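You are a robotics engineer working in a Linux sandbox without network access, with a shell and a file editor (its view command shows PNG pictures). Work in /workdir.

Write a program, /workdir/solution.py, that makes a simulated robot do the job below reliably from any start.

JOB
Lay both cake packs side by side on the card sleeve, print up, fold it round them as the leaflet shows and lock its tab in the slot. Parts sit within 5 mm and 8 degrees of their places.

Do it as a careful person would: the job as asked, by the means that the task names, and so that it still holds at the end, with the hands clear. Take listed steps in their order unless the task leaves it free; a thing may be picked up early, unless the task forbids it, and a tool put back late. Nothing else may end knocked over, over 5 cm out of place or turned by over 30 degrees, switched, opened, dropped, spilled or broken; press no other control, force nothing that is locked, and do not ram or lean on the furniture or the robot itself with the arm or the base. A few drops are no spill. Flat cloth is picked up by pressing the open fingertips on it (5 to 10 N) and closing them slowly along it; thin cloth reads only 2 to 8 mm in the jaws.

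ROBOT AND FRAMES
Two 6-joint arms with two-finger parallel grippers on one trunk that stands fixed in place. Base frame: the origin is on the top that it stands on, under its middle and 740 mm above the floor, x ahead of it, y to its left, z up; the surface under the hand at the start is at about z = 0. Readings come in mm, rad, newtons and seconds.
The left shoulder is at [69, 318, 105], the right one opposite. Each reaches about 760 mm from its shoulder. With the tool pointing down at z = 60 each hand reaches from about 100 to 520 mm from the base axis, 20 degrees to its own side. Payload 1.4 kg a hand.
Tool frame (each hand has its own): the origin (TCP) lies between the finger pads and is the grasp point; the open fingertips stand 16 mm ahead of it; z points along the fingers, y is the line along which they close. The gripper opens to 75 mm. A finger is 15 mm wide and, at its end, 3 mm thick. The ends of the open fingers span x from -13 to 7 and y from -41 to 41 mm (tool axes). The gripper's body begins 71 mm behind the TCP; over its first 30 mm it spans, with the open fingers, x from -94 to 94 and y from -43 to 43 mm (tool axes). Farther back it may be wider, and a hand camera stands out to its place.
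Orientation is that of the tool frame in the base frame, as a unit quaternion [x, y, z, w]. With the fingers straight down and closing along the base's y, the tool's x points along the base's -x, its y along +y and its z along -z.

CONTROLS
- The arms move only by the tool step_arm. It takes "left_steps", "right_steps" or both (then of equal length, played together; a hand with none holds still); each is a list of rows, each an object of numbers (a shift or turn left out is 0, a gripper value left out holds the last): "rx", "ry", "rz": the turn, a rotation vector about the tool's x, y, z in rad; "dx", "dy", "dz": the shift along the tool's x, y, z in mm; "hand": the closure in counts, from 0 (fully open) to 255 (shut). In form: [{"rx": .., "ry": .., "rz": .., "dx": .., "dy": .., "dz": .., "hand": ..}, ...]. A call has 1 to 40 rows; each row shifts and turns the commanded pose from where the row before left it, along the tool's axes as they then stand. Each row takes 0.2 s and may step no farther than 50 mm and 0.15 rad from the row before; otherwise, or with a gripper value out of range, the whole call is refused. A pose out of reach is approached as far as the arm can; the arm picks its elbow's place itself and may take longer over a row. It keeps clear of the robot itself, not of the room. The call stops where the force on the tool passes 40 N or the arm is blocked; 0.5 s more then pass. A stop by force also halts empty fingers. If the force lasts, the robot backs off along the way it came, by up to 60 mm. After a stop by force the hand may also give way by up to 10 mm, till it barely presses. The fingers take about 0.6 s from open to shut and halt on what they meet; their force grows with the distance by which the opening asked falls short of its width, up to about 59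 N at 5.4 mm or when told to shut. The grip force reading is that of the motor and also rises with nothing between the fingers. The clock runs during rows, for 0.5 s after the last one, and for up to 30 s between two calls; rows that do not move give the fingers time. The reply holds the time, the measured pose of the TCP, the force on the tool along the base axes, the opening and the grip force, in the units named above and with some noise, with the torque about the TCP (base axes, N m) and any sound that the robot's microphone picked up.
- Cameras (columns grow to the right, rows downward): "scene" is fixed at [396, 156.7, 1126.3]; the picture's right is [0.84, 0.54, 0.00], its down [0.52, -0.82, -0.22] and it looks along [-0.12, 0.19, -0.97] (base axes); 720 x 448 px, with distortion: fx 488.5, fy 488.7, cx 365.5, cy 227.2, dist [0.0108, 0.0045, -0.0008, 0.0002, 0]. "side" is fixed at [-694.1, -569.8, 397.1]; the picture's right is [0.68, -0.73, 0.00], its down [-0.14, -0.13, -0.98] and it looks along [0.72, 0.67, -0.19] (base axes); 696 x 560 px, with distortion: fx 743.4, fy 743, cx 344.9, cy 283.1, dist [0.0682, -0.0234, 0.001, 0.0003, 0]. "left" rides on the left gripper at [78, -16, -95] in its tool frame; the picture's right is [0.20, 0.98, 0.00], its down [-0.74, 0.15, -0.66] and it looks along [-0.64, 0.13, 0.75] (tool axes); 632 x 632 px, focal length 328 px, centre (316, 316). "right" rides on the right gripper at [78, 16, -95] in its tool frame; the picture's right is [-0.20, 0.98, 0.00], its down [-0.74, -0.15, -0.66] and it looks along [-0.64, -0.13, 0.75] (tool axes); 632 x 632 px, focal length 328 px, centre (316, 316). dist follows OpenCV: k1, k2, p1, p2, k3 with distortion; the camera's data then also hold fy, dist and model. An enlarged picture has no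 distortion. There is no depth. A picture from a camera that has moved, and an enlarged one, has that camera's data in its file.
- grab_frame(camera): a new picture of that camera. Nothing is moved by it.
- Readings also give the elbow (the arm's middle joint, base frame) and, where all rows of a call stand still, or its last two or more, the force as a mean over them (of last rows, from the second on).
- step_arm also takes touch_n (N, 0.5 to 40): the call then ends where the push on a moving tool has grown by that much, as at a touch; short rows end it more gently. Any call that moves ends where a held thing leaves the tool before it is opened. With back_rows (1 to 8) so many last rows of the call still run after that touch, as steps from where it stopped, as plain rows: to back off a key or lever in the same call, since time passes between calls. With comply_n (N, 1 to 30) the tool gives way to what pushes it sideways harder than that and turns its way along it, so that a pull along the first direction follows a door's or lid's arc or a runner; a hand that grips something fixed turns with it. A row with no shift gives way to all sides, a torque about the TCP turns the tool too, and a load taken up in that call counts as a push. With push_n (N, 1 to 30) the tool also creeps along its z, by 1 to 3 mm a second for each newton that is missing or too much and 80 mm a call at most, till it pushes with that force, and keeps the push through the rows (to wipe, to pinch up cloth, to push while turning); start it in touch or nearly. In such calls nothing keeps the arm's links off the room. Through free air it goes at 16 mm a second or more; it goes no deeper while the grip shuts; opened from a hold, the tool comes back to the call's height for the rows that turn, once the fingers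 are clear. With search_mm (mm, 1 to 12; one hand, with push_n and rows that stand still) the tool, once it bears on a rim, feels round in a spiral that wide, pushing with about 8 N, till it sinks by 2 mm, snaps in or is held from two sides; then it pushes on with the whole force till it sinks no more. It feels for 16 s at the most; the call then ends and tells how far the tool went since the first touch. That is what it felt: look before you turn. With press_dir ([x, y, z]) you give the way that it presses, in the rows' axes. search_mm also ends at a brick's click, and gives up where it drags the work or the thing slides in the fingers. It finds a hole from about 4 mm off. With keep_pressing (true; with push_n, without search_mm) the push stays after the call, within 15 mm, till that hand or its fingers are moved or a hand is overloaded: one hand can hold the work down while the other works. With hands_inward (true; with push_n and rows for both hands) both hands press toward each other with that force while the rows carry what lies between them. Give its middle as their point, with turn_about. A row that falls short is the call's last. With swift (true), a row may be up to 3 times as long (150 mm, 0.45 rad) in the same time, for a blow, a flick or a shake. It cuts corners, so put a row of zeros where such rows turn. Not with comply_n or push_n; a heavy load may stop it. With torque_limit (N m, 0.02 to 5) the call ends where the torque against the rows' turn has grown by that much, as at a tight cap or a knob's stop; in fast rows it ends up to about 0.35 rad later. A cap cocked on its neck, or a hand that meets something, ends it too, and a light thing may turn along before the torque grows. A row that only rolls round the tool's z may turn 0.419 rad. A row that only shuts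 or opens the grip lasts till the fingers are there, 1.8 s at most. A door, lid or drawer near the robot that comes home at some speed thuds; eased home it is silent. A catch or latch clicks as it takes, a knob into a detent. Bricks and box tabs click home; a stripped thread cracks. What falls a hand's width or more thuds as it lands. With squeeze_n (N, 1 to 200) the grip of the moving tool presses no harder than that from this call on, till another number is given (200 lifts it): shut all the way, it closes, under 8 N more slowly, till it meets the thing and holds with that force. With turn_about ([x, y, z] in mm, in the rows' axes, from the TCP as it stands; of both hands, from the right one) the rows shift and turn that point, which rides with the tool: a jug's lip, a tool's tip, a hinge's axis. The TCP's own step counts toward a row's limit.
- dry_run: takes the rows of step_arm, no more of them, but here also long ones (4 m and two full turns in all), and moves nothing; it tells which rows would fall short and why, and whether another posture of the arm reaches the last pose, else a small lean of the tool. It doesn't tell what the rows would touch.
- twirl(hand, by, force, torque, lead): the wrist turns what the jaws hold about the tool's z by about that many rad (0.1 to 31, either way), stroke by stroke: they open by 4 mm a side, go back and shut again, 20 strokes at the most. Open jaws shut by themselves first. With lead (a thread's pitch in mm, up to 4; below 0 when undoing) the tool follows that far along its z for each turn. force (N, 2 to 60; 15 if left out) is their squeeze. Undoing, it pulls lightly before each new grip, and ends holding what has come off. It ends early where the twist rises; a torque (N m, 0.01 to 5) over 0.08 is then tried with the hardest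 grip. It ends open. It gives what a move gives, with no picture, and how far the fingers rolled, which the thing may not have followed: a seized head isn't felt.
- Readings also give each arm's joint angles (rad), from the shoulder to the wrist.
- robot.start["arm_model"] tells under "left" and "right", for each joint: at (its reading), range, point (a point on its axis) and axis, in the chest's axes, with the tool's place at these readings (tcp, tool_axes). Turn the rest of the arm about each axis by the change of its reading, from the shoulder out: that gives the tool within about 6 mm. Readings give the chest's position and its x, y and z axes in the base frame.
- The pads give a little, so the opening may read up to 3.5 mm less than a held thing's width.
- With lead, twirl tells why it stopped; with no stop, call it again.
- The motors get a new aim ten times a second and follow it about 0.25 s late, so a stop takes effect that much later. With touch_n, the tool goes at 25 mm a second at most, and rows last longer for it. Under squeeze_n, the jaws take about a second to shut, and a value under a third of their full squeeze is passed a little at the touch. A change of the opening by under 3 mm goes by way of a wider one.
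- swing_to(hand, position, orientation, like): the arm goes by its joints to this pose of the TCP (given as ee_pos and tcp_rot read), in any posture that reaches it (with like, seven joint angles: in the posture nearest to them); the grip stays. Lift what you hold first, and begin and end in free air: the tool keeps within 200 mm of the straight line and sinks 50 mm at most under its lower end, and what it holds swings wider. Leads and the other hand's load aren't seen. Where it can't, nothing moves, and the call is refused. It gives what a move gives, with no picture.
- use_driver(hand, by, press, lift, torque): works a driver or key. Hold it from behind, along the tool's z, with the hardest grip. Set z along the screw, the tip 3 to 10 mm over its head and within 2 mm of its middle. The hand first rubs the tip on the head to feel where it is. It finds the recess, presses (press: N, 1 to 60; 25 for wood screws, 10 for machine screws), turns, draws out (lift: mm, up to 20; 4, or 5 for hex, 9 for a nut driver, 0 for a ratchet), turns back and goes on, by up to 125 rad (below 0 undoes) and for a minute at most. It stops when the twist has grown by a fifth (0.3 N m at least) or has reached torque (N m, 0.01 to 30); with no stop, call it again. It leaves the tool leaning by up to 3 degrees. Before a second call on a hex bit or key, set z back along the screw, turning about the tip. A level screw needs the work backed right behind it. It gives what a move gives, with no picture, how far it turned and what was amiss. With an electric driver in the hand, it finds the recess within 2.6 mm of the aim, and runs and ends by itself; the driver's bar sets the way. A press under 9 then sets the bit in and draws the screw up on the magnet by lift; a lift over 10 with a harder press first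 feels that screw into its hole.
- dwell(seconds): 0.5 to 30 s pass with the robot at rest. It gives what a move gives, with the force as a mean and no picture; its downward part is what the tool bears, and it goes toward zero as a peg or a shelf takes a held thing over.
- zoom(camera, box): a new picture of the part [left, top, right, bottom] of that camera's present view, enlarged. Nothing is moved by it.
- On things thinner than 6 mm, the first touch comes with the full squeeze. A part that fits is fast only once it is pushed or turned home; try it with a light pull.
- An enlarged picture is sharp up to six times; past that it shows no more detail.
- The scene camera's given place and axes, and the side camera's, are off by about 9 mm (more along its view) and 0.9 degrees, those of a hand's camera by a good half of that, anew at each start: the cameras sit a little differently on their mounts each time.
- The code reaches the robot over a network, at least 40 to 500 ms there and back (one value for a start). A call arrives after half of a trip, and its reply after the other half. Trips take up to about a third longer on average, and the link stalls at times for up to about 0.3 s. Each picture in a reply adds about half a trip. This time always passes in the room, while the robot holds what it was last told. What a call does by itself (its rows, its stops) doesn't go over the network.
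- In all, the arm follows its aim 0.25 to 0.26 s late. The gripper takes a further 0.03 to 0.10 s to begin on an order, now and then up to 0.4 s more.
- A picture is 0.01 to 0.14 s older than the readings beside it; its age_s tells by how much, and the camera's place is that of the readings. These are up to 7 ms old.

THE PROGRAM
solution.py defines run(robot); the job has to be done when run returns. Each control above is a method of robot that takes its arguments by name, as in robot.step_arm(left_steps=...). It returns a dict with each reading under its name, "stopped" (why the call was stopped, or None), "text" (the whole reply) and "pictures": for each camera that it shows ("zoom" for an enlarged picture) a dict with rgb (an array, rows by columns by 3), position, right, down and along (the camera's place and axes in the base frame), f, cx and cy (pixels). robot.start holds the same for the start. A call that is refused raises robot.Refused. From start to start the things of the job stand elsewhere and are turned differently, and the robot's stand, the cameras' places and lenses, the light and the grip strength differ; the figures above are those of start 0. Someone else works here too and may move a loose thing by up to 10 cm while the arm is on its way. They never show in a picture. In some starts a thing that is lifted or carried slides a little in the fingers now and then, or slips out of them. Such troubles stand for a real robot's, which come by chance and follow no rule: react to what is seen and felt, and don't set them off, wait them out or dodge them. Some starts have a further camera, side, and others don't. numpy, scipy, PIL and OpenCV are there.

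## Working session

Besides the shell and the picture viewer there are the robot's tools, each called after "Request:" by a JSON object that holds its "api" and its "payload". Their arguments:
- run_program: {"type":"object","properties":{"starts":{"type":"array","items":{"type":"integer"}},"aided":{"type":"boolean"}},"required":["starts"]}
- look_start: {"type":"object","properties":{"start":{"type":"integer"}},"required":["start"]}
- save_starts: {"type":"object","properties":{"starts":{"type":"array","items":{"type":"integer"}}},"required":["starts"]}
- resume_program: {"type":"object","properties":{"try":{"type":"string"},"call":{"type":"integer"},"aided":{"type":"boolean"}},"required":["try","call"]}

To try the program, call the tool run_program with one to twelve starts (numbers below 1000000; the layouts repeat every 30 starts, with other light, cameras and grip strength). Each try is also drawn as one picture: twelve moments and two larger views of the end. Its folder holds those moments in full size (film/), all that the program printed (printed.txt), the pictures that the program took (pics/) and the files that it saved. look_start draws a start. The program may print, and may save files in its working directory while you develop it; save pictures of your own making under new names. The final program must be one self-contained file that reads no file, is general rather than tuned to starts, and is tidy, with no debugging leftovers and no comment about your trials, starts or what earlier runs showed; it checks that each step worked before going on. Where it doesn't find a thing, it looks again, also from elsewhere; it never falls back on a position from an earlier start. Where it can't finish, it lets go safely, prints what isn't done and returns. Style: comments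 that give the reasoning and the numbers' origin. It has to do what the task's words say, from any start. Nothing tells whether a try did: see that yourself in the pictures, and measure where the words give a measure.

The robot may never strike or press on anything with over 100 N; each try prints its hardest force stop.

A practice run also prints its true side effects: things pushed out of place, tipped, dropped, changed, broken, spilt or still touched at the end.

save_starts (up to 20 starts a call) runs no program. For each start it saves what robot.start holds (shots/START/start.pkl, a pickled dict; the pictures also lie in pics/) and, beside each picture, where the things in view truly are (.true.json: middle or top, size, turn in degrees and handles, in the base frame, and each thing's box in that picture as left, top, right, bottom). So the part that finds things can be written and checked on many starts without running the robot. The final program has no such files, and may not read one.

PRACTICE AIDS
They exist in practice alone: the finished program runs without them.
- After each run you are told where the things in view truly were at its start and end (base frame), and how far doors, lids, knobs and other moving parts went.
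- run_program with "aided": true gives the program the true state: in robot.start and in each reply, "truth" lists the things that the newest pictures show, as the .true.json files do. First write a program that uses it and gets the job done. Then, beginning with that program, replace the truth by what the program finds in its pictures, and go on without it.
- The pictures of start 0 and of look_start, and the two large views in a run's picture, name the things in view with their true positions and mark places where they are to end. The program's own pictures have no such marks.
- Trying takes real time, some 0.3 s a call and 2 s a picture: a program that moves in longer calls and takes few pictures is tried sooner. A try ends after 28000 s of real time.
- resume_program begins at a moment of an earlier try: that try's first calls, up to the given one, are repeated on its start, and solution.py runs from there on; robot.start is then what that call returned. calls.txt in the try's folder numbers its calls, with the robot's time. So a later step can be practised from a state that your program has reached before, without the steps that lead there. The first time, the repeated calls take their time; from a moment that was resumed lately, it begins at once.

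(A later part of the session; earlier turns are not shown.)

```bash
cd /workdir; cat src/g_job.py
```

```text
# ------------------------------------------------------------------------------------ the job

GAP = 8.5       # left between the packs at first, for the finger that sets the second one down
PARALLAX = 0.6  # seen from one end, a pack on the sleeve seems so much farther off than it is
FIRST_PLACE = 34.0      # the pack next to the hinges is laid 1.5 mm short of the first of them
# The hinges' spring leans the locked sleeve over till its tab wall bears on the far pack. So that
# pack goes as near to the slot as it safely can; 2.5 mm nearer, it would bar the tab's way.
FAR_PLACE = -19.0
STAGGER = 31.0  # so far below the one on the top, a fingertip has good leverage on the tab wall
# How the card may stand with no hand on it: lying, curled, sprung back from the slot, or locked.
LYING_FOLDS = [rad([0, 0, CREASED_TAB]), rad([0, 0, 50]), FLAT_FOLDS]
CURLED_FOLDS = [rad([40, 28, CREASED_TAB]), rad([22, 18, CREASED_TAB])]
SPRUNG_FOLDS, LOCKED_FOLDS = rad([52, 50, CREASED_TAB]), rad([87, 93, 87])


class Job(Cell):
    """The steps of the job. Each looks at how things stand, so it can be begun again."""

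    creased = False

    def sleeve(self):
        return self.belief.things()[SLEEVE]

    def camera_side(self):
        """The hand works from the side of the sleeve that its arm is on."""
        return np.sign(placed(inv(self.sleeve()), [[*self.room.base, 0]])[0, Y])

    def hand_at(self, x, z, lean, tilt, finger=0.0):
        return self.sleeve() @ hand_at(x, z, lean, tilt, self.camera_side(), finger=finger)

    def on_sleeve(self, pack):
        """A pack's x and y in the sleeve's frame, and its angle from lying crosswise."""
        x, y, yaw = spot_of(inv(self.sleeve()) @ self.belief.things()[pack])
        return np.array([x, y + PARALLAX * self.camera_side(), wrapped(yaw - np.pi / 2, np.pi)])

    def disturb(self, mm, degrees):
        """Allow for the sleeve having moved so much, and the packs on it by a third of that."""
        for thing, share in (SLEEVE, 1), (PACKS[0], 1 / 3), (PACKS[1], 1 / 3):
            self.belief.loosen(thing, share * mm, share * degrees)

    # ---- sliding the sleeve

    def bring_sleeve(self):
        """Slide the flat sleeve to a place where the hand has room for the whole fold."""
        for strokes in range(36):
            sleeve, *packs = self.belief.spots()
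            path, aside = self.slides.plan(sleeve, packs)
            here, there = self.room.folding_room(path[[0, -1]])[0]
            gap = max(sleeve_to_pack(sleeve, pack) for pack in packs)
            if gap > 22 and here > max(min(there - 5 - strokes, 24), 0):
                return
            if aside:
                self.carry(PACKS[aside[0][0]], inv(self.sleeve()) @ flat(aside[0][1]))
            else:
                self.slide(SLEEVE, self.slides.stroke(path, packs), *SLEEVE_PRESSES)
        raise Setback('the sleeve does not get to a place with room for folding')

    def slide(self, thing, spots, presses, width, newtons):
        """Slide a thing through these spots under the two fingertips, as far as they have room."""
        moves = inv(flat(spots[0])) @ flat(spots)
        tools = flat(spots)[:, None] @ presses
        # The friction on the table, about 0.4 of the push, would tip the soft wrist.
        ways = np.gradient(placed(tools, FINGERTIPS), axis=0)
        pushes = DOWN + 0.4 * (ways / (norm(ways, axis=-1, keepdims=True) + 0.01)).mean(-2)
        boxes = self.boxes(set(PACKS) - {thing})
        room = np.stack([self.room.pressing_room(tools, width, n * pushes, boxes) for n in newtons], 1)
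        room[0] = np.minimum(room[0], [self.room.pressing_room(tools[0], width, n * DOWN) for n in newtons])
        room[0] = np.minimum(room[0], self.room.room_for(shift(z=30) @ tools[0], width))
        room = np.minimum.accumulate(room)
        merit = ((np.minimum(room, 15) + 15 * (room > -3)).clip(0).sum(0)
                 * np.linspace(1, 0.7, len(presses)) * np.power(newtons, 0.4)[:, None])
        hard, way = np.unravel_index(merit.argmax(), merit.shape)
        press, done = presses[way], room[:, hard, way] > -3
        if done.sum() < 2:
            raise Setback(f'the fingers cannot get at {NAMES[thing]}')
        self.travel_to(shift(z=30) @ flat(spots[0]) @ press, width)
        self.glance()
        if thing in self.doubted:
            raise Setback(f'{NAMES[thing]} is not where it was')
        if Slides.apart(spots[0], self.belief.spots()[thing]) > 12:
            return
        start = self.belief.things()[thing]
        pressed = self.press(start @ press, newtons[hard])
        try:
            self.glide(start @ moves[done] @ inv(start) @ pressed, force=newtons[hard] * pushes[done, way])
        finally:
            slid = spot_of(inv(start) @ self.tool() @ inv(pressed) @ start)
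            self.belief.put(thing, start @ flat(slid))
            self.belief.loosen(thing, 5 + 0.1 * norm(slid[:2]) + 20 * abs(slid[2]), 3 + 15 * abs(slid[2]))
        self.debug(('stroke', spot_of(moves[done][-1]), slid, newtons[hard], way))
        self.draw_back()
        self.look([thing])

    # ---- laying the packs

    def drag_out(self, pack):
        """Drag a pack that no grip fits to where the hand has room."""
        spot, other = self.belief.spots()[[pack, 3 - pack]]
        angle, length = rad(np.arange(0, 360, 15)), np.arange(0, 125, 5)[:, None]
        spots = spot + length[..., None] * np.c_[np.cos(angle), np.sin(angle), 0 * angle]
        free = self.room.resting_room(spots, other)
        merit = np.minimum(self.room.upright_room(spots), 30) + np.minimum(free, 15) - length / 20
        merit[~np.logical_and.accumulate(free > np.minimum(free[0], 0) - 3) | (length < 20)] = -np.inf
        last, way = np.unravel_index(merit.argmax(), merit.shape)
        if not last:
            raise Setback('a pack is out of reach')
        self.slide(pack, spots[:last + 1, way], *PACK_PRESSES)

    def choose_grip(self, pack, place):
        """A grip and opening that fit where the pack is and is to go, and the place for it."""
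        T, places = self.belief.things()[pack], place @ turn(Z, np.array([0, np.pi]))
        q = self.room.joints_for(T @ GRIPS)
        there = self.room.joints_for((self.sleeve() @ places)[:, None] @ GRIPS)
        room = np.minimum(self.room.gripping_room(T, GRIPS),
                          self.room.gripping_room(self.sleeve() @ places, GRIPS))
        merit = np.minimum(room, 30) - 20 * AWKWARD - 2 * np.nan_to_num(norm(there - q, axis=-1))
        # A leaning grip tips the pack a little: good enough to park it, not to lay it in place.
        merit[(room < -4) | (place[Z, 3] > CARD / 2) & (AWKWARD > 1)] = -np.inf
        widths = np.array([OPEN, 64, 56])
        others = self.boxes(set(PACKS) - {pack})
        beside = np.array([self.room.clearance(q, width, others) for width in widths])
        merit = merit + (2 * np.minimum(beside, 0) + widths[:, None] / 4)[:, None]
        width, way, grip = np.unravel_index(merit.argmax(), merit.shape)
        if not np.isfinite(merit.max()):
            return None
        return GRIPS[grip], widths[width], places[way]

    def pick_up(self, pack, place):
        """Grip a pack and lift it. Returns its place, turned the way that suits the grip."""
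        for _ in range(4):
            choice, before = self.choose_grip(pack, place), self.belief.spots()[pack]
            if choice is None:
                return None
            grip, width, turned = choice
            self.travel_to(shift(z=HOVER - GRIP_HEIGHT) @ self.belief.things()[pack] @ grip, width)
            # The last look comes this late, because someone may have moved it meanwhile.
            if pack not in self.glance():
                self.rise(40)
                self.look([pack])
            if norm((self.belief.spots()[pack] - before) * [1, 1, 60]) < 8:
                break
        T = self.belief.things()[pack]
        self.go(shift(z=HOVER - GRIP_HEIGHT - 6) @ T @ grip)
        self.arm.settle(1.2 if width < OPEN else 3)
        self.go(T @ grip, 8)
        self.belief.loosen(pack, 2, 2)
        if self.tool()[Z, 3] > (T @ grip)[Z, 3] + 9:
            raise Setback('the fingers came down on something')
        self.arm.settle(2.5)
        self.arm.grip(0, squeeze=15)
        if not self.holds_pack():
            self.belief.loosen(pack, 20, 10)
            raise Setback('the fingers did not get the pack')
        # The pads centre it and line it up; along them it stays as it lay.
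        held = vector_of(inv(grip) @ inv(T) @ self.tool()) * [1, 0, 1, 0, 1, 0]
        self.belief.put(pack, inv(grip @ pose(held)), [5, 0.5, 3, 0.02, 0.07, 0.02])
        self.belief.held = pack
        self.rise(24, 8)
        return turned

    def holds_pack(self):
        # The pads give, so a pack reads up to 3.5 mm less than its width; held askew it reads more.
        return PACK[Y] - 4.5 < self.arm.width < PACK[Y] + 10

    def check_hold(self):
        if not self.holds_pack():
            raise Setback('the pack slipped out of the fingers')

    def release(self, height, width, spread=2.0):
        """Open the hand and rise. The pack is then below it, to within about `spread` mm."""
        pack, T = self.belief.held, self.tool() @ self.load()
        self.belief.held = None
        self.belief.put(pack, shift(z=height) @ flat(spot_of(T)), [spread, spread, 0, 0, 0, spread / 50])
        self.arm.grip(width)
        self.rise(HOVER - GRIP_HEIGHT, 6)

    def carry(self, pack, place, aside=0.0):
        """Move a pack to this pose in the sleeve's frame, coming in from `aside` along its x."""
        turned = self.pick_up(pack, place)
        if turned is None:
            sleeve, *packs = self.belief.spots()
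            cost, spot = self.slides.parking(packs[pack - 1], packs[2 - pack], sleeve[None])
            if cost == np.inf or place[Z, 3] < CARD / 2:
                return self.drag_out(pack)
            return self.carry(pack, inv(self.sleeve()) @ flat(spot))

        def over(height, x=0.0):
            return self.sleeve() @ shift(x, 0, height) @ turned @ inv(self.load())

        self.check_hold()
        self.travel_to(over(22, aside))
        self.check_hold()
        self.glance()
        self.go(over(22))
        self.arm.settle()
        self.go(over(5), 6)
        self.arm.settle(0.9)
        self.check_hold()
        self.go(over(-2), 3)
        self.release(place[Z, 3], PACK[Y] + (4 if aside else 12))
        self.belief.loosen(SLEEVE, 1, 0.5)
        if aside:
            self.belief.loosen(3 - pack, 2, 1)
        if pack not in self.glance():
            self.look([pack])

    def lies_at(self, pack, x, play=2.5):
        return (np.abs(self.on_sleeve(pack) - [x, 0, 0]) < [play, 2.1, rad(4)]).all()

    def lay_packs(self):
        """Lay the packs crosswise on the base panel, the one next to the hinges first."""
        places = FIRST_PLACE, FIRST_PLACE - PACK[Y] - GAP
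        crosswise = shift(0, -PARALLAX * self.camera_side(), CARD) @ turn(Z, np.pi / 2)
        for _ in range(8):
            first, second = sorted(PACKS, key=lambda pack: norm(self.on_sleeve(pack)[:2] - [36, 0]))
            if self.lies_at(first, places[0], 5) and self.lies_at(second, places[1] + 2.5, 5):
                return
            if self.lies_at(first, places[0]):
                x = self.on_sleeve(first)[X] - PACK[Y] - GAP
                self.carry(second, shift(x) @ crosswise, aside=-15)
            else:
                self.carry(first, shift(places[0]) @ crosswise)
        raise Setback('the packs do not come to lie in their places')

    def packs_within(self, along, across, degrees):
        """Whether both packs are so near (mm along and across the sleeve) to their places."""
        spots = np.array(sorted(map(self.on_sleeve, PACKS), key=lambda spot: -spot[X]))
        spots[:, X] -= PACK_PLACES
        return (np.abs(spots) < [along, across, rad(degrees)]).all()

    def snug_packs(self):
        """Nudge the far pack off the slot. The side wall will bring the near one up to it."""
        pack = min(PACKS, key=lambda pack: self.on_sleeve(pack)[X])

        def beside(x, z):
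            return self.hand_at(x - PACK[Y] / 2, z, *NUDGING, -OPEN / 2)

        # Seen from beyond, the pack's glossy side mirrors the lip. So the camera stays just over
        # its top, 33 mm from the sleeve's middle, from where the lip still shows.
        view = beside(-33 - (inv(self.sleeve()) @ beside(0, 58) @ self.mount)[X, 3], 58)
        self.travel_to(view, OPEN)
        aim = FAR_PLACE
        for nudges in range(4):
            if len(self.glance()) < 3:
                raise Setback('packs and sleeve cannot be made out')
            x = self.on_sleeve(pack)[X]
            if x > FAR_PLACE - 1.3 or nudges == 3:
                return
            if nudges:
                aim += min(0.7 * (FAR_PLACE - x), 2)
            self.go(beside(x - 8, 54))
            self.go(beside(x - 7, 20), 6)
            self.arm.settle()
            self.go(beside(aim, 20), 2)
            self.arm.settle()
            self.debug(('square', 2, x))
            self.go(beside(x - 6, 54), 6)
            self.go(view)
            self.belief.loosen(SLEEVE, 1.5, 0.5)
            self.belief.loosen(pack, 3, 1.5)

    # ---- folding

    def see_folds(self, guesses):
        """Measure the hinges, which are likely to be near one of these guesses."""
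        self.belief.bend(guesses[0], 8)
        self.guesses = list(guesses)
        self.look([SLEEVE, *PACKS])

    def curled(self):
        """Whether the top stands steep enough to be pushed over, with its tab wall bent."""
        side, top, tab = np.degrees(self.belief.folds())
        return side + top > 42 and tab > 52

    def locked(self):
        return np.abs(self.belief.folds() - LOCKED_FOLDS).max() < rad(12)

    def pinching(self, folds, along=PINCH_DEPTH):
        """The pose with the tab wall between the pads, and the fingertips `along` from its hinge."""
        return self.hand_at(*on_panel(folds, 3, along), pinch_tilt(self.camera_side(), self.arm.side))

    def pinch(self):
        """Take hold of the tab wall. Returns the hinges' angles as it is then held."""
        def astride(along):
            # Opened by 26 mm, with the lower fingertip no nearer to the table than 5.5 mm.
            x, z, slope = on_panel(np.degrees(self.belief.folds()), 3, along)
            lean = max(slope, PINCH_LEAN)
            return self.hand_at(x, max(z, 5.5 + 13 * np.cos(rad(lean))), lean,
                                pinch_tilt(self.camera_side(), self.arm.side))

        self.travel_to(shift(z=25) @ astride(62), 26)
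        self.creased = True
        self.go(astride(62))
        # The hand's errors are other ones in this slanting posture, so it looks once more.
        self.glance([SLEEVE])
        self.debug(('astride', 62))
        folds = np.degrees(self.belief.folds())
        self.go(astride(45), 6)
        self.arm.settle()
        if folds.sum() > PINCH_LEAN:
            self.go(self.pinching(folds), 6)
            self.arm.settle()
        else:
            # Jaws that shut askew on card that lies on the table jerk it from under the packs.
            # So the lower finger first lifts the wall, till that lies along the pads.
            self.go(astride(18), 8)
            low, folds = folds + [0, 0, PINCH_LEAN - folds.sum()], np.maximum(folds, [18, 14, 0])
            self.go(self.pinching(low), 3, width=14)
            self.glide([self.pinching(row) for row in between([low, folds], [1.5, 1.5, 3])])
        self.debug(('astride', 18))
        self.arm.grip(0, squeeze=15)
        self.debug(('pinched', 0))
        return folds

    def crease(self):
        """Bend the hinges so far that the card stays curled toward the packs."""
        stages = [self.pinch()] + CREASING
        for folds, goal in zip(stages, stages[1:]):
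            # Card reads 1.1 to 1.8 mm in the jaws, and nothing reads 0.
            if not 0.5 < self.arm.width < 4:
                raise Setback('the fingers do not hold the tab wall')
            self.belief.bend(rad(goal), 8)
            self.glide([self.pinching(row) for row in between([folds, goal], [2.5, 3, 6])])
            self.debug(('pinched', goal))
        rows, camera = between(FLATTENING, [5, 6, 4]), self.camera_side()
        tilt = pinch_tilt(camera, self.arm.side)
        self.glide([self.sleeve() @ flattening(*row, tilt, camera) for row in rows[:10]], rows[:10, 2], squeeze_n=200)
        self.debug(('pinched', 1))
        self.glide([self.sleeve() @ flattening(*row, tilt, camera) for row in rows[10:]], rows[10:, 2], squeeze_n=200)
        self.debug(('pinched', 2))
        # The card rises with the open hand, which keeps it from flicking up.
        self.go(self.pinching(RELEASING[0]), 4)
        self.debug(('pinched', 3))
        for a, b in zip(RELEASING, RELEASING[1:]):
            self.glide([self.pinching(row) for row in between([a, b], [2.5, 3, 6])])
            self.debug(('pinched', b))
        self.go(self.pinching(RELEASING[-1], 75), 8)
        self.disturb(9, 4)
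        self.see_folds(CURLED_FOLDS + LYING_FOLDS[:1])
        if not self.curled():
            raise Setback('the card does not stay curled')

    def move_tips(self, top, outer, tilt):
        """Bring one fingertip to `top` and the other to `outer` (x, z)."""
        across = np.subtract(top, outer)
        lean = 90 + np.degrees(np.arctan2(across[1], across[0]))
        # The jaws make a change of under 3 mm by way of a wider opening.
        width = norm(across) if abs(norm(across) - self.arm.width) > 3 else None
        self.go(self.hand_at(*np.add(top, outer) / 2, lean, tilt), 5, width)

    def see_tab(self):
        """Where (x, z) the end of the tab is now."""
        self.disturb(2, 1)
        self.belief.bend(self.belief.folds().copy(), 4)
        if SLEEVE not in self.glance():
            raise Setback('the tab cannot be made out')
        return (panel_frames(self.belief.folds())[3] @ shift(PANELS[3] / 2 + TAB))[[X, Z], 3]

    def nip(self, width, narrower, inward, lift):
        """Close and shift the hand a little, with its fingertips still STAGGER apart in height."""
        tool = self.belief.tool(self.arm.goal)
        lean = np.arcsin(STAGGER / narrower) - np.arcsin(STAGGER / width)
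        pivot = shift(*placed(tool, [[0, 0, TIP]])[0]) @ turn(Z, self.belief.spots()[SLEEVE, 2])
        self.go(pivot @ shift(inward, 0, lift) @ turn(Y, -lean) @ inv(pivot) @ tool, 4, narrower)

    def tuck_in(self, width):
        """Lower the tab into the slot by sight. Returns whether it clicked."""
        # The arm can't make small sideways moves, but the opening can: each mm of closing
        # brings the tab 1.4 mm inward. It sinks 1.5 mm for each mm that the hand does.
        aim, self.arm.clicked = SLOT + 0.3, False
        for _ in range(16):
            x, z = self.see_tab()
            self.debug(('tab', x, z, aim))
            if self.arm.clicked:
                break
            if z < 7.5 and abs(aim - x) < 0.8:
                hover = self.belief.tool(self.arm.goal)
                self.glide(shift(z=np.array([-0.4, -0.7, -0.7]) * z) @ hover,
                           force=np.outer([0, 0.5, 1], 3 * DOWN))
                if self.arm.clicked:
                    break
                aim -= np.clip(self.see_tab()[0] - SLOT, -1.5, 1.5)
                self.debug(('missed', aim))
                self.go(shift(z=1.5) @ hover, 3)
            elif z < CARD + 0.7:
                self.rise(max(self.arm.miss() - 3, 2.5))
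            else:
                narrower = np.clip(width - np.clip((aim - x) / 1.4, -4, 4), 42, 66)
                inward = min(aim - x, 3) if width == narrower == 42 else 0
                self.nip(width, narrower, inward, np.clip((5.5 - z) / 1.5, -8, 0))
                width = narrower
        return self.arm.clicked

    def push_over(self, tilt):
        """Lay the top over the packs with one fingertip, and open the hand beside it."""
        def pushing(side, top, lean, off=3.0, tilt=tilt, width=0.0):
            return self.hand_at(*on_panel((side, top, 0), 2, PUSHED_AT, off)[:2], lean, tilt, width / 2)

        side, top = np.degrees(self.belief.folds()[:2])
        start = side, top, np.interp(side + top, [42, 66, 160], [30, 49, 76])
        stages = [stage for stage in PUSHING_OVER[:-1] if stage[0] + stage[1] > side + top + 10]
        self.travel_to(pushing(*start, 28, tilt + 6), 0)
        self.disturb(2, 1)
        self.belief.bend(SPRUNG_FOLDS, 8)
        self.glide([pushing(*row) for row in between([start, start, *stages, PUSHING_OVER[-1]], [2.5, 3, 3])])
        self.arm.settle(2)
        self.debug(('square', 0))
        # A sliding fingertip would drag the top along. So the hand shifts as it opens, and the
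        # jaws, which follow their orders sooner than the arm, get them a row later.
        widths = np.r_[0:72:6, 66]
        self.glide([pushing(*PUSHING_OVER[-1], width=width) for width in widths[1:]], widths[:-1])
        self.disturb(4, 2)
        self.belief.bend(rad([90, 81, CREASED_TAB - 3]), 7)
        if SLEEVE not in self.glance():
            self.belief.bend(SPRUNG_FOLDS, 8)
            raise Setback('the top cannot be made out')
        self.debug(('square', 1))

    def lock(self):
        """Push the curled card over the packs and steer the tab into the slot."""
        if self.locked():
            return
        if not self.curled():
            self.crease()
        tilt = max(LOCK_TILTS, key=lambda tilt: min(
            self.room.room_for(self.sleeve() @ lock_poses(self.camera_side(), tilt), 40).min(), 5))
        self.push_over(tilt)
        # If the side wall still leans out, the fingertip drags the top on: 0.76 mm for each degree.
        drag = np.clip(0.76 * (91 - np.degrees(self.belief.folds()[0])), 0, 9)
        if drag:
            self.go(shift(*self.sleeve()[:3, X] * -drag) @ self.belief.tool(self.arm.goal), 2)
            self.debug(('square', 2))
        # One fingertip holds the top down, but still 12 mm above the packs so that the tab
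        # clears the lip. The other comes down beyond the tab wall's hinge and bends that square.
        top = np.array([-3.0 - drag, 56.0])
        for outer in (-68, 66), (-68, 48), (-66, 36), (-58, 28), (-51, top[1] - STAGGER):
            self.move_tips(top, outer, tilt)
        self.belief.bend(rad([86, 87, 87]), 5)
        clicked = self.tuck_in(norm(top - outer))
        self.go(self.hand_at(top[X], 52, 110, tilt, 32), 6, width=64)
        self.go(self.hand_at(-28, 120, 110, tilt, 32))
        self.see_folds([LOCKED_FOLDS, SPRUNG_FOLDS][::1 if clicked else -1])
        if not self.locked():
            raise Setback('the tab did not lock')

    def retire(self):
        self.step_aside(self.outline(PACKS))

    def debug(self, tag):
        pass

    # ---- setbacks

    def draw_back(self):
        """Take the fingers 45 mm off the work: along themselves, or else where there is room."""
        tool = self.belief.tool(self.arm.goal)
        outward = np.r_[tool[:2, 3] - self.room.base, 0] / norm(tool[:2, 3] - self.room.base)
        ways = np.array([-tool[:3, Z] + DOWN / -2, -DOWN, outward - DOWN, -outward - DOWN])
        ways = ways / norm(ways, axis=-1, keepdims=True) * np.arange(0, 50, 9)[:, None, None]
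        tools = shift(*np.moveaxis(ways, -1, 0)) @ tool
        room = self.room.clearance(self.belief.readings_for(tools), self.arm.width)
        free = np.logical_and.accumulate(room > np.minimum(room[0], 0) - 3)
        way = free.sum(0).argmax()
        self.glide(tools[free[:, way], way])

    def let_go(self):
        """Set down what is held, and take the fingers off the work, as far as that goes."""
        if self.belief.held and self.holds_pack():
            with suppress(Setback):
                self.rise(-(self.tool() @ self.load())[Z, 3], 5)
        with suppress(Setback):
            if not self.belief.held:
                self.arm.grip(min(self.arm.width + 8, OPEN))
            elif self.holds_pack():
                self.release(CARD / 2, PACK[Y] + 12, 4)
            else:
                self.release(CARD / 2, OPEN, 15)
        if self.tool()[Z, 3] < (200 if self.creased else 80):
            with suppress(Setback):
                self.draw_back()

    def persist(self, step):
        """Do a step; after a setback let go, look at everything anew and try again."""
        for attempt in range(10):
            try:
                if attempt:
                    self.let_go()
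                    self.disturb(9, 4)
                    if self.creased:
                        self.guesses = [self.belief.folds().copy(), *LYING_FOLDS, *CURLED_FOLDS,
                                        SPRUNG_FOLDS, LOCKED_FOLDS]
                    self.look([SLEEVE, *PACKS])
                return step(self)
            except (Setback, self.robot.Refused) as setback:
                print('Setback:', setback)
                if "robot's body" in str(setback):
                    self.room.wariness += 3
        raise Setback('it kept going wrong')

    def prepare(self):
        self.survey()
        self.slides = Slides(self.room)


def run(robot):
    steps = {'finding the things': Job.prepare, 'making room for the fold': Job.bring_sleeve,
             'laying the packs on the sleeve': Job.lay_packs,
             'drawing the packs together': Job.snug_packs, 'folding and locking': Job.lock,
             'taking the hand away': Job.retire}
    job, left = None, list(steps)
    try:
        job = Job(robot)
        for name, step in steps.items():
            job.persist(step)
            left.remove(name)
    except Setback as setback:
        print(f"Giving up, as {setback}. Not done: {', '.join(left)}.")
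        if job:
            job.let_go()
            with suppress(Setback, robot.Refused):
                job.retire()
        return
    if job.packs_within(5, 5, 8):
        print('Both packs are in the sleeve, and its tab is locked.')
    else:
        print('Not done: the tab is locked, but a pack lies over 5 mm or 8 degrees off its place.')
```

```bash
cd /workdir; cat src/d_plans.py
```

```text
# ---------------------------------------------------------------------------- hand poses

def hand_at(x, z, lean=90.0, tilt=0.0, camera=1, y=0.0, finger=0.0):
    """The tool's pose in a thing's frame, with the fingers closing in its x-z plane.

    The point between the fingertips, or the one `finger` mm beside it, is at (x, y, z).
    lean is the angle from the x axis up to the fingers; tilt then tips the hand toward the
    side (+y or -y) that its camera is on. Both are in degrees.
    """
    return (shift(x, y, z) @ turn(Y, rad(90.0 - lean)) @ shift(-finger)
            @ turn(Z, camera * np.pi / 2) @ turn(X, np.pi) @ turn(Y, -rad(tilt)) @ shift(z=-TIP))


def on_panel(folds, panel, along, off=0.0):
    """x, z and slope of a point on a panel, `along` from its hinge and `off` its outer face."""
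    T = panel_frames(rad(np.array(folds, float)))[panel] @ shift(along - PANELS[panel] / 2, 0, -off)
    return T[X, 3], T[Z, 3], float(sum(folds[:panel]))


# Tilted by 45 degrees, the wide side of the gripper points up: the hand can then pinch the tab
# wall just above the table and swing it over the packs.
PINCH_LEAN, PINCH_DEPTH = 42.0, 24.0
# A hinge springs back to about half of its sharpest crease. So the side wall is first stood up
# and the top begun; then the tab wall is turned over. These are the three hinges' angles,
# whose sum is the hand's lean: 165 degrees at the most.
CREASING = [(30, 28, 65), (48, 42, 62), (62, 49, 52), (74, 53, 38), (85, 55, 25), (60, 45, 58),
            (40, 28, 88), (20, 12, 113), (1, 1, 135)]
# The outer finger alone presses it on, nearly flat: the wall's angle, the lean and the opening.
FLATTENING = [(135, 135, 2), (150, 100, 26), (163, 100, 26), (120, 100, 26)]
CREASED_TAB = 79.0
RELEASING = [(0, 0, 105), (14, 10, 92), (26, 20, 85), (38, 28, CREASED_TAB)]
LOCK_TILTS = 30.0, 38.0, 22.0, 45.0     # the first shows the tab best; the others reach elsewhere
# Side wall and top as a fingertip, this far from their hinge, pushes them over, and the hand's
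# lean. These are near the angles that their springs give them, so the fingertip doesn't slip.
PUSHED_AT, PUSHING_OVER = 63.0, [(76, 60, 70), (85, 71, 74), (90.5, 81, 76)]
NUDGING = 114.0, 12.0   # lean and tilt with one fingertip beside a pack and the other above both
GRIP_HEIGHT, HOVER = 25.0, 56.0     # of the fingertips, to hold a pack and to pass over one


def pinch_tilt(camera, side):
    """The camera sits off the middle; where that puts it lower, it allows less tilt."""
    return 45.0 if camera == side else 38.0


def flattening(tab, lean, width, tilt, camera):
    return hand_at(*on_panel((0, 0, tab), 3, PINCH_DEPTH)[:2], lean, tilt, camera, finger=width / 2)


def lock_poses(camera, tilt):
    """The poses that bound the hand's way as it pushes the top over and tucks the tab in."""
    poses = [hand_at(*on_panel((side, top, 0), 2, PUSHED_AT)[:2], lean, tilt, camera)
             for side, top, lean in [(38, 26, 49)] + PUSHING_OVER[::2]]
    return np.array(poses + [hand_at(-27, 30, 128, tilt, camera), hand_at(-60, 110, 110, tilt, camera)])


def fold_poses(camera, side):
    """The poses that bound the hand's way through the whole fold."""
    tilt = pinch_tilt(camera, side)
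    poses = [hand_at(x, z, PINCH_LEAN, tilt, camera) for x, z in ((270, 46), (267, 21), (228, 13))]
    poses += [hand_at(*on_panel(folds, 3, PINCH_DEPTH), tilt, camera) for folds in CREASING]
    poses += [flattening(*FLATTENING[2], tilt, camera)]
    poses += [hand_at(90, 190, 120, tilt, camera), hand_at(150, 105, 50, 40, camera),
              hand_at(7, 30, 90, 10, camera), hand_at(7, 75, 90, 10, camera),
              hand_at(-20, 72, *NUDGING, camera)]
    return np.r_[poses, lock_poses(camera, LOCK_TILTS[0])]


def grips():
    """Ways to hold a pack, as tool poses in its frame, and how awkward each one is."""
    camera, tilt, lean = grid([-1, 1], [-15, 0, 12, 25, 38], [90, 78, 102, 68, 112]).T
    # A leaning hand has one fingertip higher, which must still get below the pack's top.
    height = GRIP_HEIGHT - 0.25 * np.abs(lean - 90)
    awkward = np.abs(tilt - 8) / 60 + np.abs(lean - 90) / 8
    return turn(Z, np.pi / 2) @ hand_at(0, height, lean, tilt, camera), awkward


GRIPS, AWKWARD = grips()


def presses(places, yaws, tilts, height=CARD):
    """Ways to press both fingertips on a thing's middle line, the handiest first."""
    # A tilt of 10 degrees puts the wrist right above them, so that the push doesn't bend it.
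    tilt, x, yaw = grid(tilts, places, yaws).T
    return shift(x) @ turn(Z, rad(yaw)) @ hand_at(0, height, 90, tilt)


# For each kind of thing: the presses, an opening with which both fingertips stay on it at any
# yaw, and the pushes (N) to choose from. A harder one holds better; a lighter one needs less room.
SLEEVE_PRESSES = presses([95, 60, 130, 30, 165, 0], range(0, 360, 30), [10, 24, -6, 38]), 62.0, (12, 7)
PACK_PRESSES = presses([0, -35, 35], range(0, 360, 30), [10, 24, -6, 38], PACK[Z]), 20.0, (5,)


# -------------------------------------------------------------------------------- planning

# Balls (x, y, z, radius) that cover the links, in their frames, as the pictures show them.
ARM_BALLS = [[[0, 0, z, 38] for z in (150, 210)] + [[0, 0, 264, 58]],
             [[x, 0, 58, 40] for x in (60, 120, 180)] + [[245, 0, 60, 46]],
             [[74, 0, z, 40] for z in (5, 60)]]
FINGER_BALLS = [[0, 1.5, 14, 2], [-17, 3.5, -1, 3.5], [3, 3.5, -1, 3.5], [-44, 6, -30, 6],
                [0, 8, -25, 8], [-84, 8, -48, 8], [-4, 14, -54, 14], [-44, 14, -58, 14],
                [-80, 14, -62, 14]]
PACK_BALLS = grid([-52, -18, 18, 52], [-17, 17], [8, 32], [10])
TABLE_BOX = shift(z=-500), np.array([2000, 2000, 500 + CARD])


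class Room:
    """What the arm has to keep clear of. Postures are given as the joints read them."""

    def __init__(self, belief, leaflet, table, idle):
        self.side, self.leaflet, self.table = belief.side, leaflet, table
        self.base = arm_base(self.side)
        self.offsets, self.moved = belief.errors(belief.middle, belief.x)
        # The robot works from the nearest edge; a wall may stand behind any other one.
        self.walled = np.argsort(table.inside(self.base))[1:]
        # Two balls of 110 mm cover the forearm's end and the hand of the arm that stays idle.
        _, _, wrist, tool = links(idle, -self.side)
        self.idle = wrist[:3, 3], placed(tool, [[0, 0, -70]])[0]
        self.wariness = 5.0     # mm added to what the robot's own guard is known to keep free

    def frames(self, q):
        return [self.moved @ T for T in links(q + self.offsets, self.side)]

    def joints_for(self, tool):
        return joints_for(inv(self.moved) @ tool, self.side) - self.offsets

    def hand_balls(self, width):
        body = [[-44, 0, -135, 34], [-44, 0, -100, 34], [84, -18 * self.side, -100, 20],
                [35, -8 * self.side, -112, 12], *grid([-80, -5], [-31, 31], [-68], [12])]
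        return np.array(body + [[x, s * (width / 2 + y), z, r]
                                for s in (-1, 0, 1) for x, y, z, r in FINGER_BALLS])

    def balls(self, q, width, load=None):
        """Middles and radii of balls round the arm, and round a pack held at `load`."""
        parts = [np.array(part, float) for part in ARM_BALLS] + [self.hand_balls(width)]
        if load is not None:
            parts[-1] = np.r_[parts[-1], np.c_[placed(load, PACK_BALLS[:, :3]), PACK_BALLS[:, 3]]]
        middles = [placed(T, part[:, :3]) for T, part in zip(self.frames(q), parts)]
        return np.concatenate(middles, -2), np.concatenate(parts)[:, 3]

    def allowance(self, q, width):
        """The room (mm) that a commanded posture has before the robot refuses it."""
        balls = self.hand_balls(width)
        P = placed(links(np.nan_to_num(q), self.side)[-1], balls[:, :3])
        # Its guard keeps the hand off the arm's base plate and column, and off the mast's foot.
        # These sizes are a fit, good to about 8 mm, to what dry_run answers.
        gaps = np.min([box_distance(P - [*self.base, 0], [0, 60, 33]) - 47,
                       box_distance(P - [*self.base, 0], [0, 0, 112]) - 62,
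                       box_distance(P, [0, 0, 40]) - 51], 0)
        return np.minimum((gaps - balls[:, 3]).min(-1) - self.wariness, 400 * (slack(q) - 0.04))

    def clearance(self, q, width, boxes=(), load=None):
        """The room left (mm) beyond the safety margins, also round boxes (pose, half sizes)."""
        P, radius = self.balls(np.nan_to_num(q), width, load)
        gaps = [leaflet_distance(P, self.leaflet) - 18,
                self.table.inside(P)[..., self.walled].min(-1),
                norm(P[..., :2], axis=-1) - np.where(P[..., Z] < 70, 60, 45)]
        gaps += [norm(P - middle, axis=-1) - 110 for middle in self.idle]
        gaps += [box_distance(placed(inv(T), P), half) - 8 for T, half in boxes]
        return np.minimum((np.min(gaps, 0) - radius).min(-1), self.allowance(q, width))

    def pressing_room(self, tool, width, force, boxes=()):
        """The room of the hand while it pushes, for which its command lies well beyond it."""
        q = self.joints_for(tool)
        room = self.clearance(q, width, boxes)
        live = room > -10
        q, force = q[live], np.broadcast_to(force, room.shape + (3,))[live]
        room[live] = np.minimum(room[live], self.allowance(q + bearing(q, self.side, force), width))
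        return room

    def room_for(self, tool, width, boxes=(), load=None):
        return self.clearance(self.joints_for(tool), width, boxes, load)

    def peril(self, points):
        """What a slip would risk: a pack is carried low, and where it can be picked up again."""
        safe = np.min([self.table.inside(points).min(-1) - 60,
                       leaflet_distance(points, self.leaflet) - 100,
                       norm(points[..., :2] - self.base, axis=-1) - 200], 0)
        return points[..., Z] + 2 * np.maximum(-safe, 0)

    def route(self, start, goal, margin, width, boxes, load=None):
        """A smooth path of the joints that keeps `margin` mm of room, less near its ends."""
        def curves(bends, t):
            t = t[:, None]
            return ((1 - t) * start + t * goal
                    + 3 * t * (1 - t) * ((1 - t) * bends[:, None, :6] + t * bends[:, None, 6:]))

        def rating(bends, count):
            q = curves(bends, np.linspace(0, 1, count))
            tips = placed(links(q, self.side)[-1], [[0, 0, TIP], [0, 0, -120]])
            steps = norm(np.diff(tips, axis=1, prepend=tips[:, :1]), axis=-1).max(-1)
            gone, room = np.cumsum(steps, -1), self.clearance(q, width, boxes, load)
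            ends, away = np.array([room[:, :1], room[:, -1:]]), np.array([gone, gone[:, -1:] - gone])
            wanted = (ends + 0.25 * away + np.clip(-ends, 0, 0.5 * away)).min(0).clip(max=margin)
            short = np.maximum(wanted - room, 0)
            peril = 0 if load is None else self.peril(tips[:, :, 0]).mean(-1)
            return (short.max(-1), (np.minimum(wanted, 0) - room).max(-1),
                    gone[:, -1] + 6 * peril + 15 * short.max(-1) + 30 * short.mean(-1))

        count = int(np.clip(np.abs(goal - start).max() / 0.07, 12, 36))
        bends = np.zeros(12)
        if load is not None or rating(bends[None], 3 * count)[0] > 1:
            # A thin card can slip between the postures that are tried; then more are tried.
            for spread, count in (0.3, count), (0.6, 2 * count), (0.4, 3 * count):
                bends = search(lambda bends: -rating(bends, count)[2], bends, spread, 30, 48)[0]
                if rating(bends[None], 120)[1] < 4:
                    break
            else:
                raise Setback('the arm finds no free way')
        # It starts and ends gently, in rows of at most 30 mm and 0.1 rad.
        q = curves(bends[None], np.linspace(0, 1, 50))[0]
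        length = norm(np.diff(links(q, self.side)[-1][:, :3, 3], axis=0), axis=-1).sum()
        rows = int(1.5 * max(length / 30, np.abs(np.diff(q, axis=0)).sum(0).max() / 0.1)) + 3
        return curves(bends[None], 0.5 - 0.5 * np.cos(np.linspace(0, np.pi, rows + 1)[1:]))[0]

    def lying_room(self, spots, outline, supported):
        """The room left round a flat thing's outline, and inside the table's edges."""
        P = on_table(placed(flat(spots), on_table(outline))[..., :2])
        inside = self.table.inside(P)
        return np.min([leaflet_distance(P, self.leaflet).min(-1) - 18,
                       inside[..., self.walled].min((-1, -2)),
                       inside[..., supported, :].min((-1, -2)) - 12], 0)

    def robot_room(self, spots, outline):
        """The room left between a flat thing and the arm's base plate and the mast's foot."""
        P = placed(flat(spots), on_table(outline))[..., :2]
        return np.minimum(box_distance(P - self.base, [36, 100]), norm(P, axis=-1) - 45).min(-1)

    def resting_room(self, spots, other):
        """The room round a pack at these spots, with a finger's width to the other pack."""
        beside = placed(inv(flat(other)) @ flat(spots), on_table(PACK_OUTLINE))[..., :2]
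        return np.min([self.lying_room(spots, PACK_OUTLINE, slice(None)),
                       self.robot_room(spots, PACK_OUTLINE),
                       box_distance(beside, PACK[:2] / 2).min(-1) - 15], 0)

    def gripping_room(self, packs, tools):
        """The room of the open hand with each of these grips, at the packs and above them."""
        tools = packs[..., None, :, :] @ tools
        return np.minimum(self.room_for(tools, OPEN),
                          self.room_for(shift(z=HOVER - GRIP_HEIGHT) @ tools, OPEN))

    def upright_room(self, spots):
        """The room for the best grip that doesn't lean, of packs at these spots."""
        upright = AWKWARD < 0.6
        return (self.gripping_room(flat(spots), GRIPS[upright]) - 15 * AWKWARD[upright]).max(-1)

    def folding_room(self, sleeves):
        """The room that the whole fold has with the sleeve at these spots, and the camera's side."""
        T = flat(sleeves)
        camera = np.sign(placed(inv(T), [[*self.base, 0]])[:, 0, Y])
        # The packs and the card beside them need the table; the flat tail may overhang.
        loaded = grid([-65, 65], [-60, 60])
        outline = np.r_[loaded, grid([150, 255], [-40, 40])]
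        room = np.minimum(self.lying_room(sleeves, outline, slice(0, 6)),
                          self.robot_room(sleeves, outline))
        for left, right in zip(fold_poses(1, self.side), fold_poses(-1, self.side)):
            live = room > -10
            tool = T[live] @ np.where(camera[live, None, None] > 0, left, right)
            room[live] = np.minimum(room[live], self.room_for(tool, 40))
        return room, camera


SLEEVE_OUTLINE = grid(np.linspace(*SLEEVE_ENDS, 12), [-CARD_WIDTH / 2, CARD_WIDTH / 2])
SLEEVE_MIDDLE = np.mean(SLEEVE_ENDS)
PACK_OUTLINE = grid(np.linspace(-60, 60, 5), [-25, 25])
AMPLE = 40.0    # mm of room for the fold; more is of no use


def sleeve_to_pack(sleeves, packs):
    """The gap between the flat sleeve and a pack; the two arrays of spots broadcast."""
    P = placed(shift(-SLEEVE_MIDDLE) @ inv(flat(sleeves)) @ flat(packs), on_table(PACK_OUTLINE))
    return box_distance(P[..., :2], [np.ptp(SLEEVE_ENDS) / 2, CARD_WIDTH / 2]).min(-1)


class Slides:
    """The ways that the flat sleeve can be slid over the table, on a lattice of its spots."""
    STEP, TURNS = 24, 24

    def __init__(self, room):
        self.room = room
        steps = np.arange(-22, 23)
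        cells = grid(steps, steps, range(self.TURNS))
        middles = np.c_[room.base + cells[:, :2] * self.STEP, cells[:, 2] * 2 * np.pi / self.TURNS]
        spots = spot_of(flat(middles) @ shift(-SLEEVE_MIDDLE))
        free = self.lying_room(spots)
        keep = np.flatnonzero(free > -25)
        pressed = np.zeros(len(keep), bool)
        for press in presses([95, 0, 165], range(0, 360, 90), [10, 30]):
            pressed[~pressed] = room.pressing_room(flat(spots[keep[~pressed]]) @ press, 62, 7 * DOWN) > 4
        keep = keep[pressed]
        self.spots, cells = spots[keep], cells[keep].astype(int)
        # Tight places are dear rather than forbidden, as the sleeve may start in one.
        self.toll = (1 + np.maximum(15 - free[keep], 0) ** 2 / 50
                     + 2 * (room.robot_room(self.spots, SLEEVE_OUTLINE) < 0))
        self.folding = room.folding_room(self.spots)[0]
        number = {tuple(cell): i for i, cell in enumerate(cells.tolist())}
        pairs = [(i, number.get((x + a, y + b, (t + c) % self.TURNS)))
                 for a, b, c in grid(*[(-1, 0, 1)] * 3).astype(int).tolist()[:13]
                 for (x, y, t), i in number.items()]
        self.first, self.second = np.array([pair for pair in pairs if pair[1] is not None]).T
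        self.length = self.apart(self.spots[self.first], self.spots[self.second])

    def lying_room(self, spots):
        # The card lies steady as long as its middle third is on the table.
        outline = np.r_[[[20, 0], [170, 0]], SLEEVE_OUTLINE]
        return self.room.lying_room(spots, outline, slice(0, 2))

    @staticmethod
    def apart(a, b):
        ends = [[x, 0, 0] for x in SLEEVE_ENDS]
        return np.sqrt(((placed(flat(a), ends) - placed(flat(b), ends)) ** 2).sum(-1).mean(-1))

    @staticmethod
    def cramp(room, gap):
        """How many mm of sliding it is worth to avoid a spot with this room and gap to the packs."""
        return (1.2 * np.maximum(AMPLE - room, 0) ** 2 + 20 * np.maximum(15 - room, 0) ** 2
                + 20 * np.maximum(25 - gap, 0))

    def best(self, sleeve, packs):
        """The cost and the spots of the best slide past these packs to a good folding spot."""
        gap = np.min([sleeve_to_pack(self.spots, pack) for pack in packs]
                     + [np.full(len(self.spots), 99)], 0)
        toll = self.toll + np.maximum(20 - gap, 0) ** 2 / 25
        open_ = np.minimum(gap[self.first], gap[self.second]) > 0
        weights = self.length * (toll[self.first] + toll[self.second]) / 2
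        ways = coo_matrix((weights[open_], (self.first[open_], self.second[open_])), (len(gap),) * 2)
        start = np.argmin(self.apart(self.spots, sleeve) + 2 * toll + 99 * (gap <= 0))
        cost, before = dijkstra(ways, directed=False, indices=start, return_predecessors=True)
        cost += self.cramp(self.folding, gap)
        cost[self.folding < 0] = np.inf
        path = [cost.argmin()]
        while before[path[-1]] >= 0:
            path.append(before[path[-1]])
        return cost.min(), np.r_[[sleeve], self.spots[path[::-1]]]

    def roomiest(self, spot, packs):
        """The best spot for folding between this point of the lattice and its neighbours."""
        def score(spots):
            gap = np.min([sleeve_to_pack(spots, pack) for pack in packs], 0)
            # A slide ends some degrees off its aim, so the room has to last to both sides.
            near = flat(spots) @ shift(SLEEVE_MIDDLE) @ turn(Z, rad([[-4], [0], [4]])) @ shift(-SLEEVE_MIDDLE)
            room = self.room.folding_room(spot_of(near).reshape(-1, 3))[0].reshape(3, -1)
            return -self.cramp(room.clip(-5), gap).mean(0) - 2 * self.apart(spots, spot)
        return search(score, spot, [8, 8, 0.08], 12, 32)[0]

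    def parking(self, pack, other, path):
        """The cost (mm of sliding) and the spot for setting a pack down off the sleeve's path."""
        room = self.room
        radius, angle, skew = grid(np.arange(200, 600, 20), rad(np.arange(-180, 180, 4)),
                                   rad([-45, 0, 45, 90])).T
        spots = np.c_[room.base + radius[:, None] * np.c_[np.cos(angle), np.sin(angle)], angle + skew]
        spots = spots[room.resting_room(spots, other) > 5]
        spots = spots[sleeve_to_pack(path[:, None], spots).min(0) > 22]
        free = np.min([room.upright_room(spots), room.resting_room(spots, other) + 10,
                       sleeve_to_pack(path[:, None], spots).min(0) - 12], 0)
        # The strait between the arm's base and the mast is hard to pass with a pack.
        behind = (spots[:, X] < 90) & (spots[:, Y] * room.side < 300)
        cost = (norm(spots[:, :2] - pack[:2], axis=-1) / 2 + 20 * np.maximum(25 - free, 0) + 600 * behind
                + 2 * np.maximum(norm(spots[:, :2] - room.base, axis=-1) - 460, 0))
        best = [i for i in np.argsort(cost) if free[i] > 0][:120]
        if not best:
            return np.inf, pack
        # Unless one grip serves at both ends, the pack has to be dragged out first.
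        ends = flat(spots[best]) @ turn(Z, rad([[0], [180]]))
        both = np.minimum(room.gripping_room(flat(pack), GRIPS), room.gripping_room(ends, GRIPS).max(0))
        cost = cost[best] + 30 * (10 - (both - 3 * AWKWARD).max(-1)).clip(0, 20)
        return cost.min(), spots[best[cost.argmin()]]

    def plan(self, sleeve, packs):
        """The sleeve's path, and the packs (number, spot) that have to make way first."""
        best = np.inf, None, None, None
        for away in ([], [0], [1], [0, 1], [1, 0]):
            cost, path = self.best(sleeve, [packs[i] for i in (0, 1) if i not in away])
            # Even at best, setting a pack aside is as much trouble as 350 mm of sliding.
            cost, spots = cost + 350 * len(away), list(packs)
            for i in away:
                if cost < best[0]:
                    trouble, spots[i] = self.parking(packs[i], spots[1 - i], path)
                    cost += trouble
            if cost < best[0]:
                best = cost, path, spots, away
        cost, path, spots, away = best
        if path is None:
            raise Setback('there is no way to bring the sleeve to a place with room for folding')
        return np.r_[path[:-1], [self.roomiest(path[-1], spots)]], [(i, spots[i]) for i in away]

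    def stroke(self, path, packs):
        """The spots through which the fingers lead the sleeve along the first part of a path."""
        middles = spot_of(flat(path) @ shift(SLEEVE_MIDDLE))
        middles[:, 2] = np.unwrap(middles[:, 2])
        middles = np.r_[middles[:1], between(middles, [5, 5, 0.035])]
        for _ in range(25):
            middles[1:-1] = (middles[:-2] + middles[1:-1] + middles[2:]) / 3
        # The card slips under the fingers, so it is looked at again after 16 cm or 35 degrees.
        steps = np.diff(middles, axis=0, prepend=middles[:1])
        gone, turned = np.cumsum(norm(steps[:, :2], axis=-1)), np.cumsum(np.abs(steps[:, 2]))
        last = np.flatnonzero((np.hypot(gone, 155 * turned) < 160) & (turned < 0.62))[-1]
        middles = middles[None, :last + 1]
        # Pressed down, it turns only while it slides, by some 2.5 mm for each degree. Where the
        # path gives less, it is led round a small loop meanwhile, to the side that has room.
        if gone[last] < 140 * turned[last]:
            rows = np.linspace(0, last, 20)
            middles = np.stack([np.interp(rows, range(last + 1), column) for column in middles[0].T], -1)
            angle = rad(np.arange(0, 360, 45)[:, None] + np.linspace(0, 360, len(rows)))
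            loops = (9 + 16 * turned[last]) * np.stack([np.cos(angle), np.sin(angle), 0 * angle], -1)
            middles = middles + loops - loops[:, :1]
        spots = spot_of(flat(middles) @ shift(-SLEEVE_MIDDLE))
        hand = self.room.room_for(flat(spots)[..., None, :, :] @ SLEEVE_PRESSES[0][:36], OPEN).max(-1)
        free = np.min([self.lying_room(spots), hand - 25,
                       *(sleeve_to_pack(spots, pack) - 5 for pack in packs)], 0)
        return spots[np.minimum(free, 20).sum(-1).argmax()]
```

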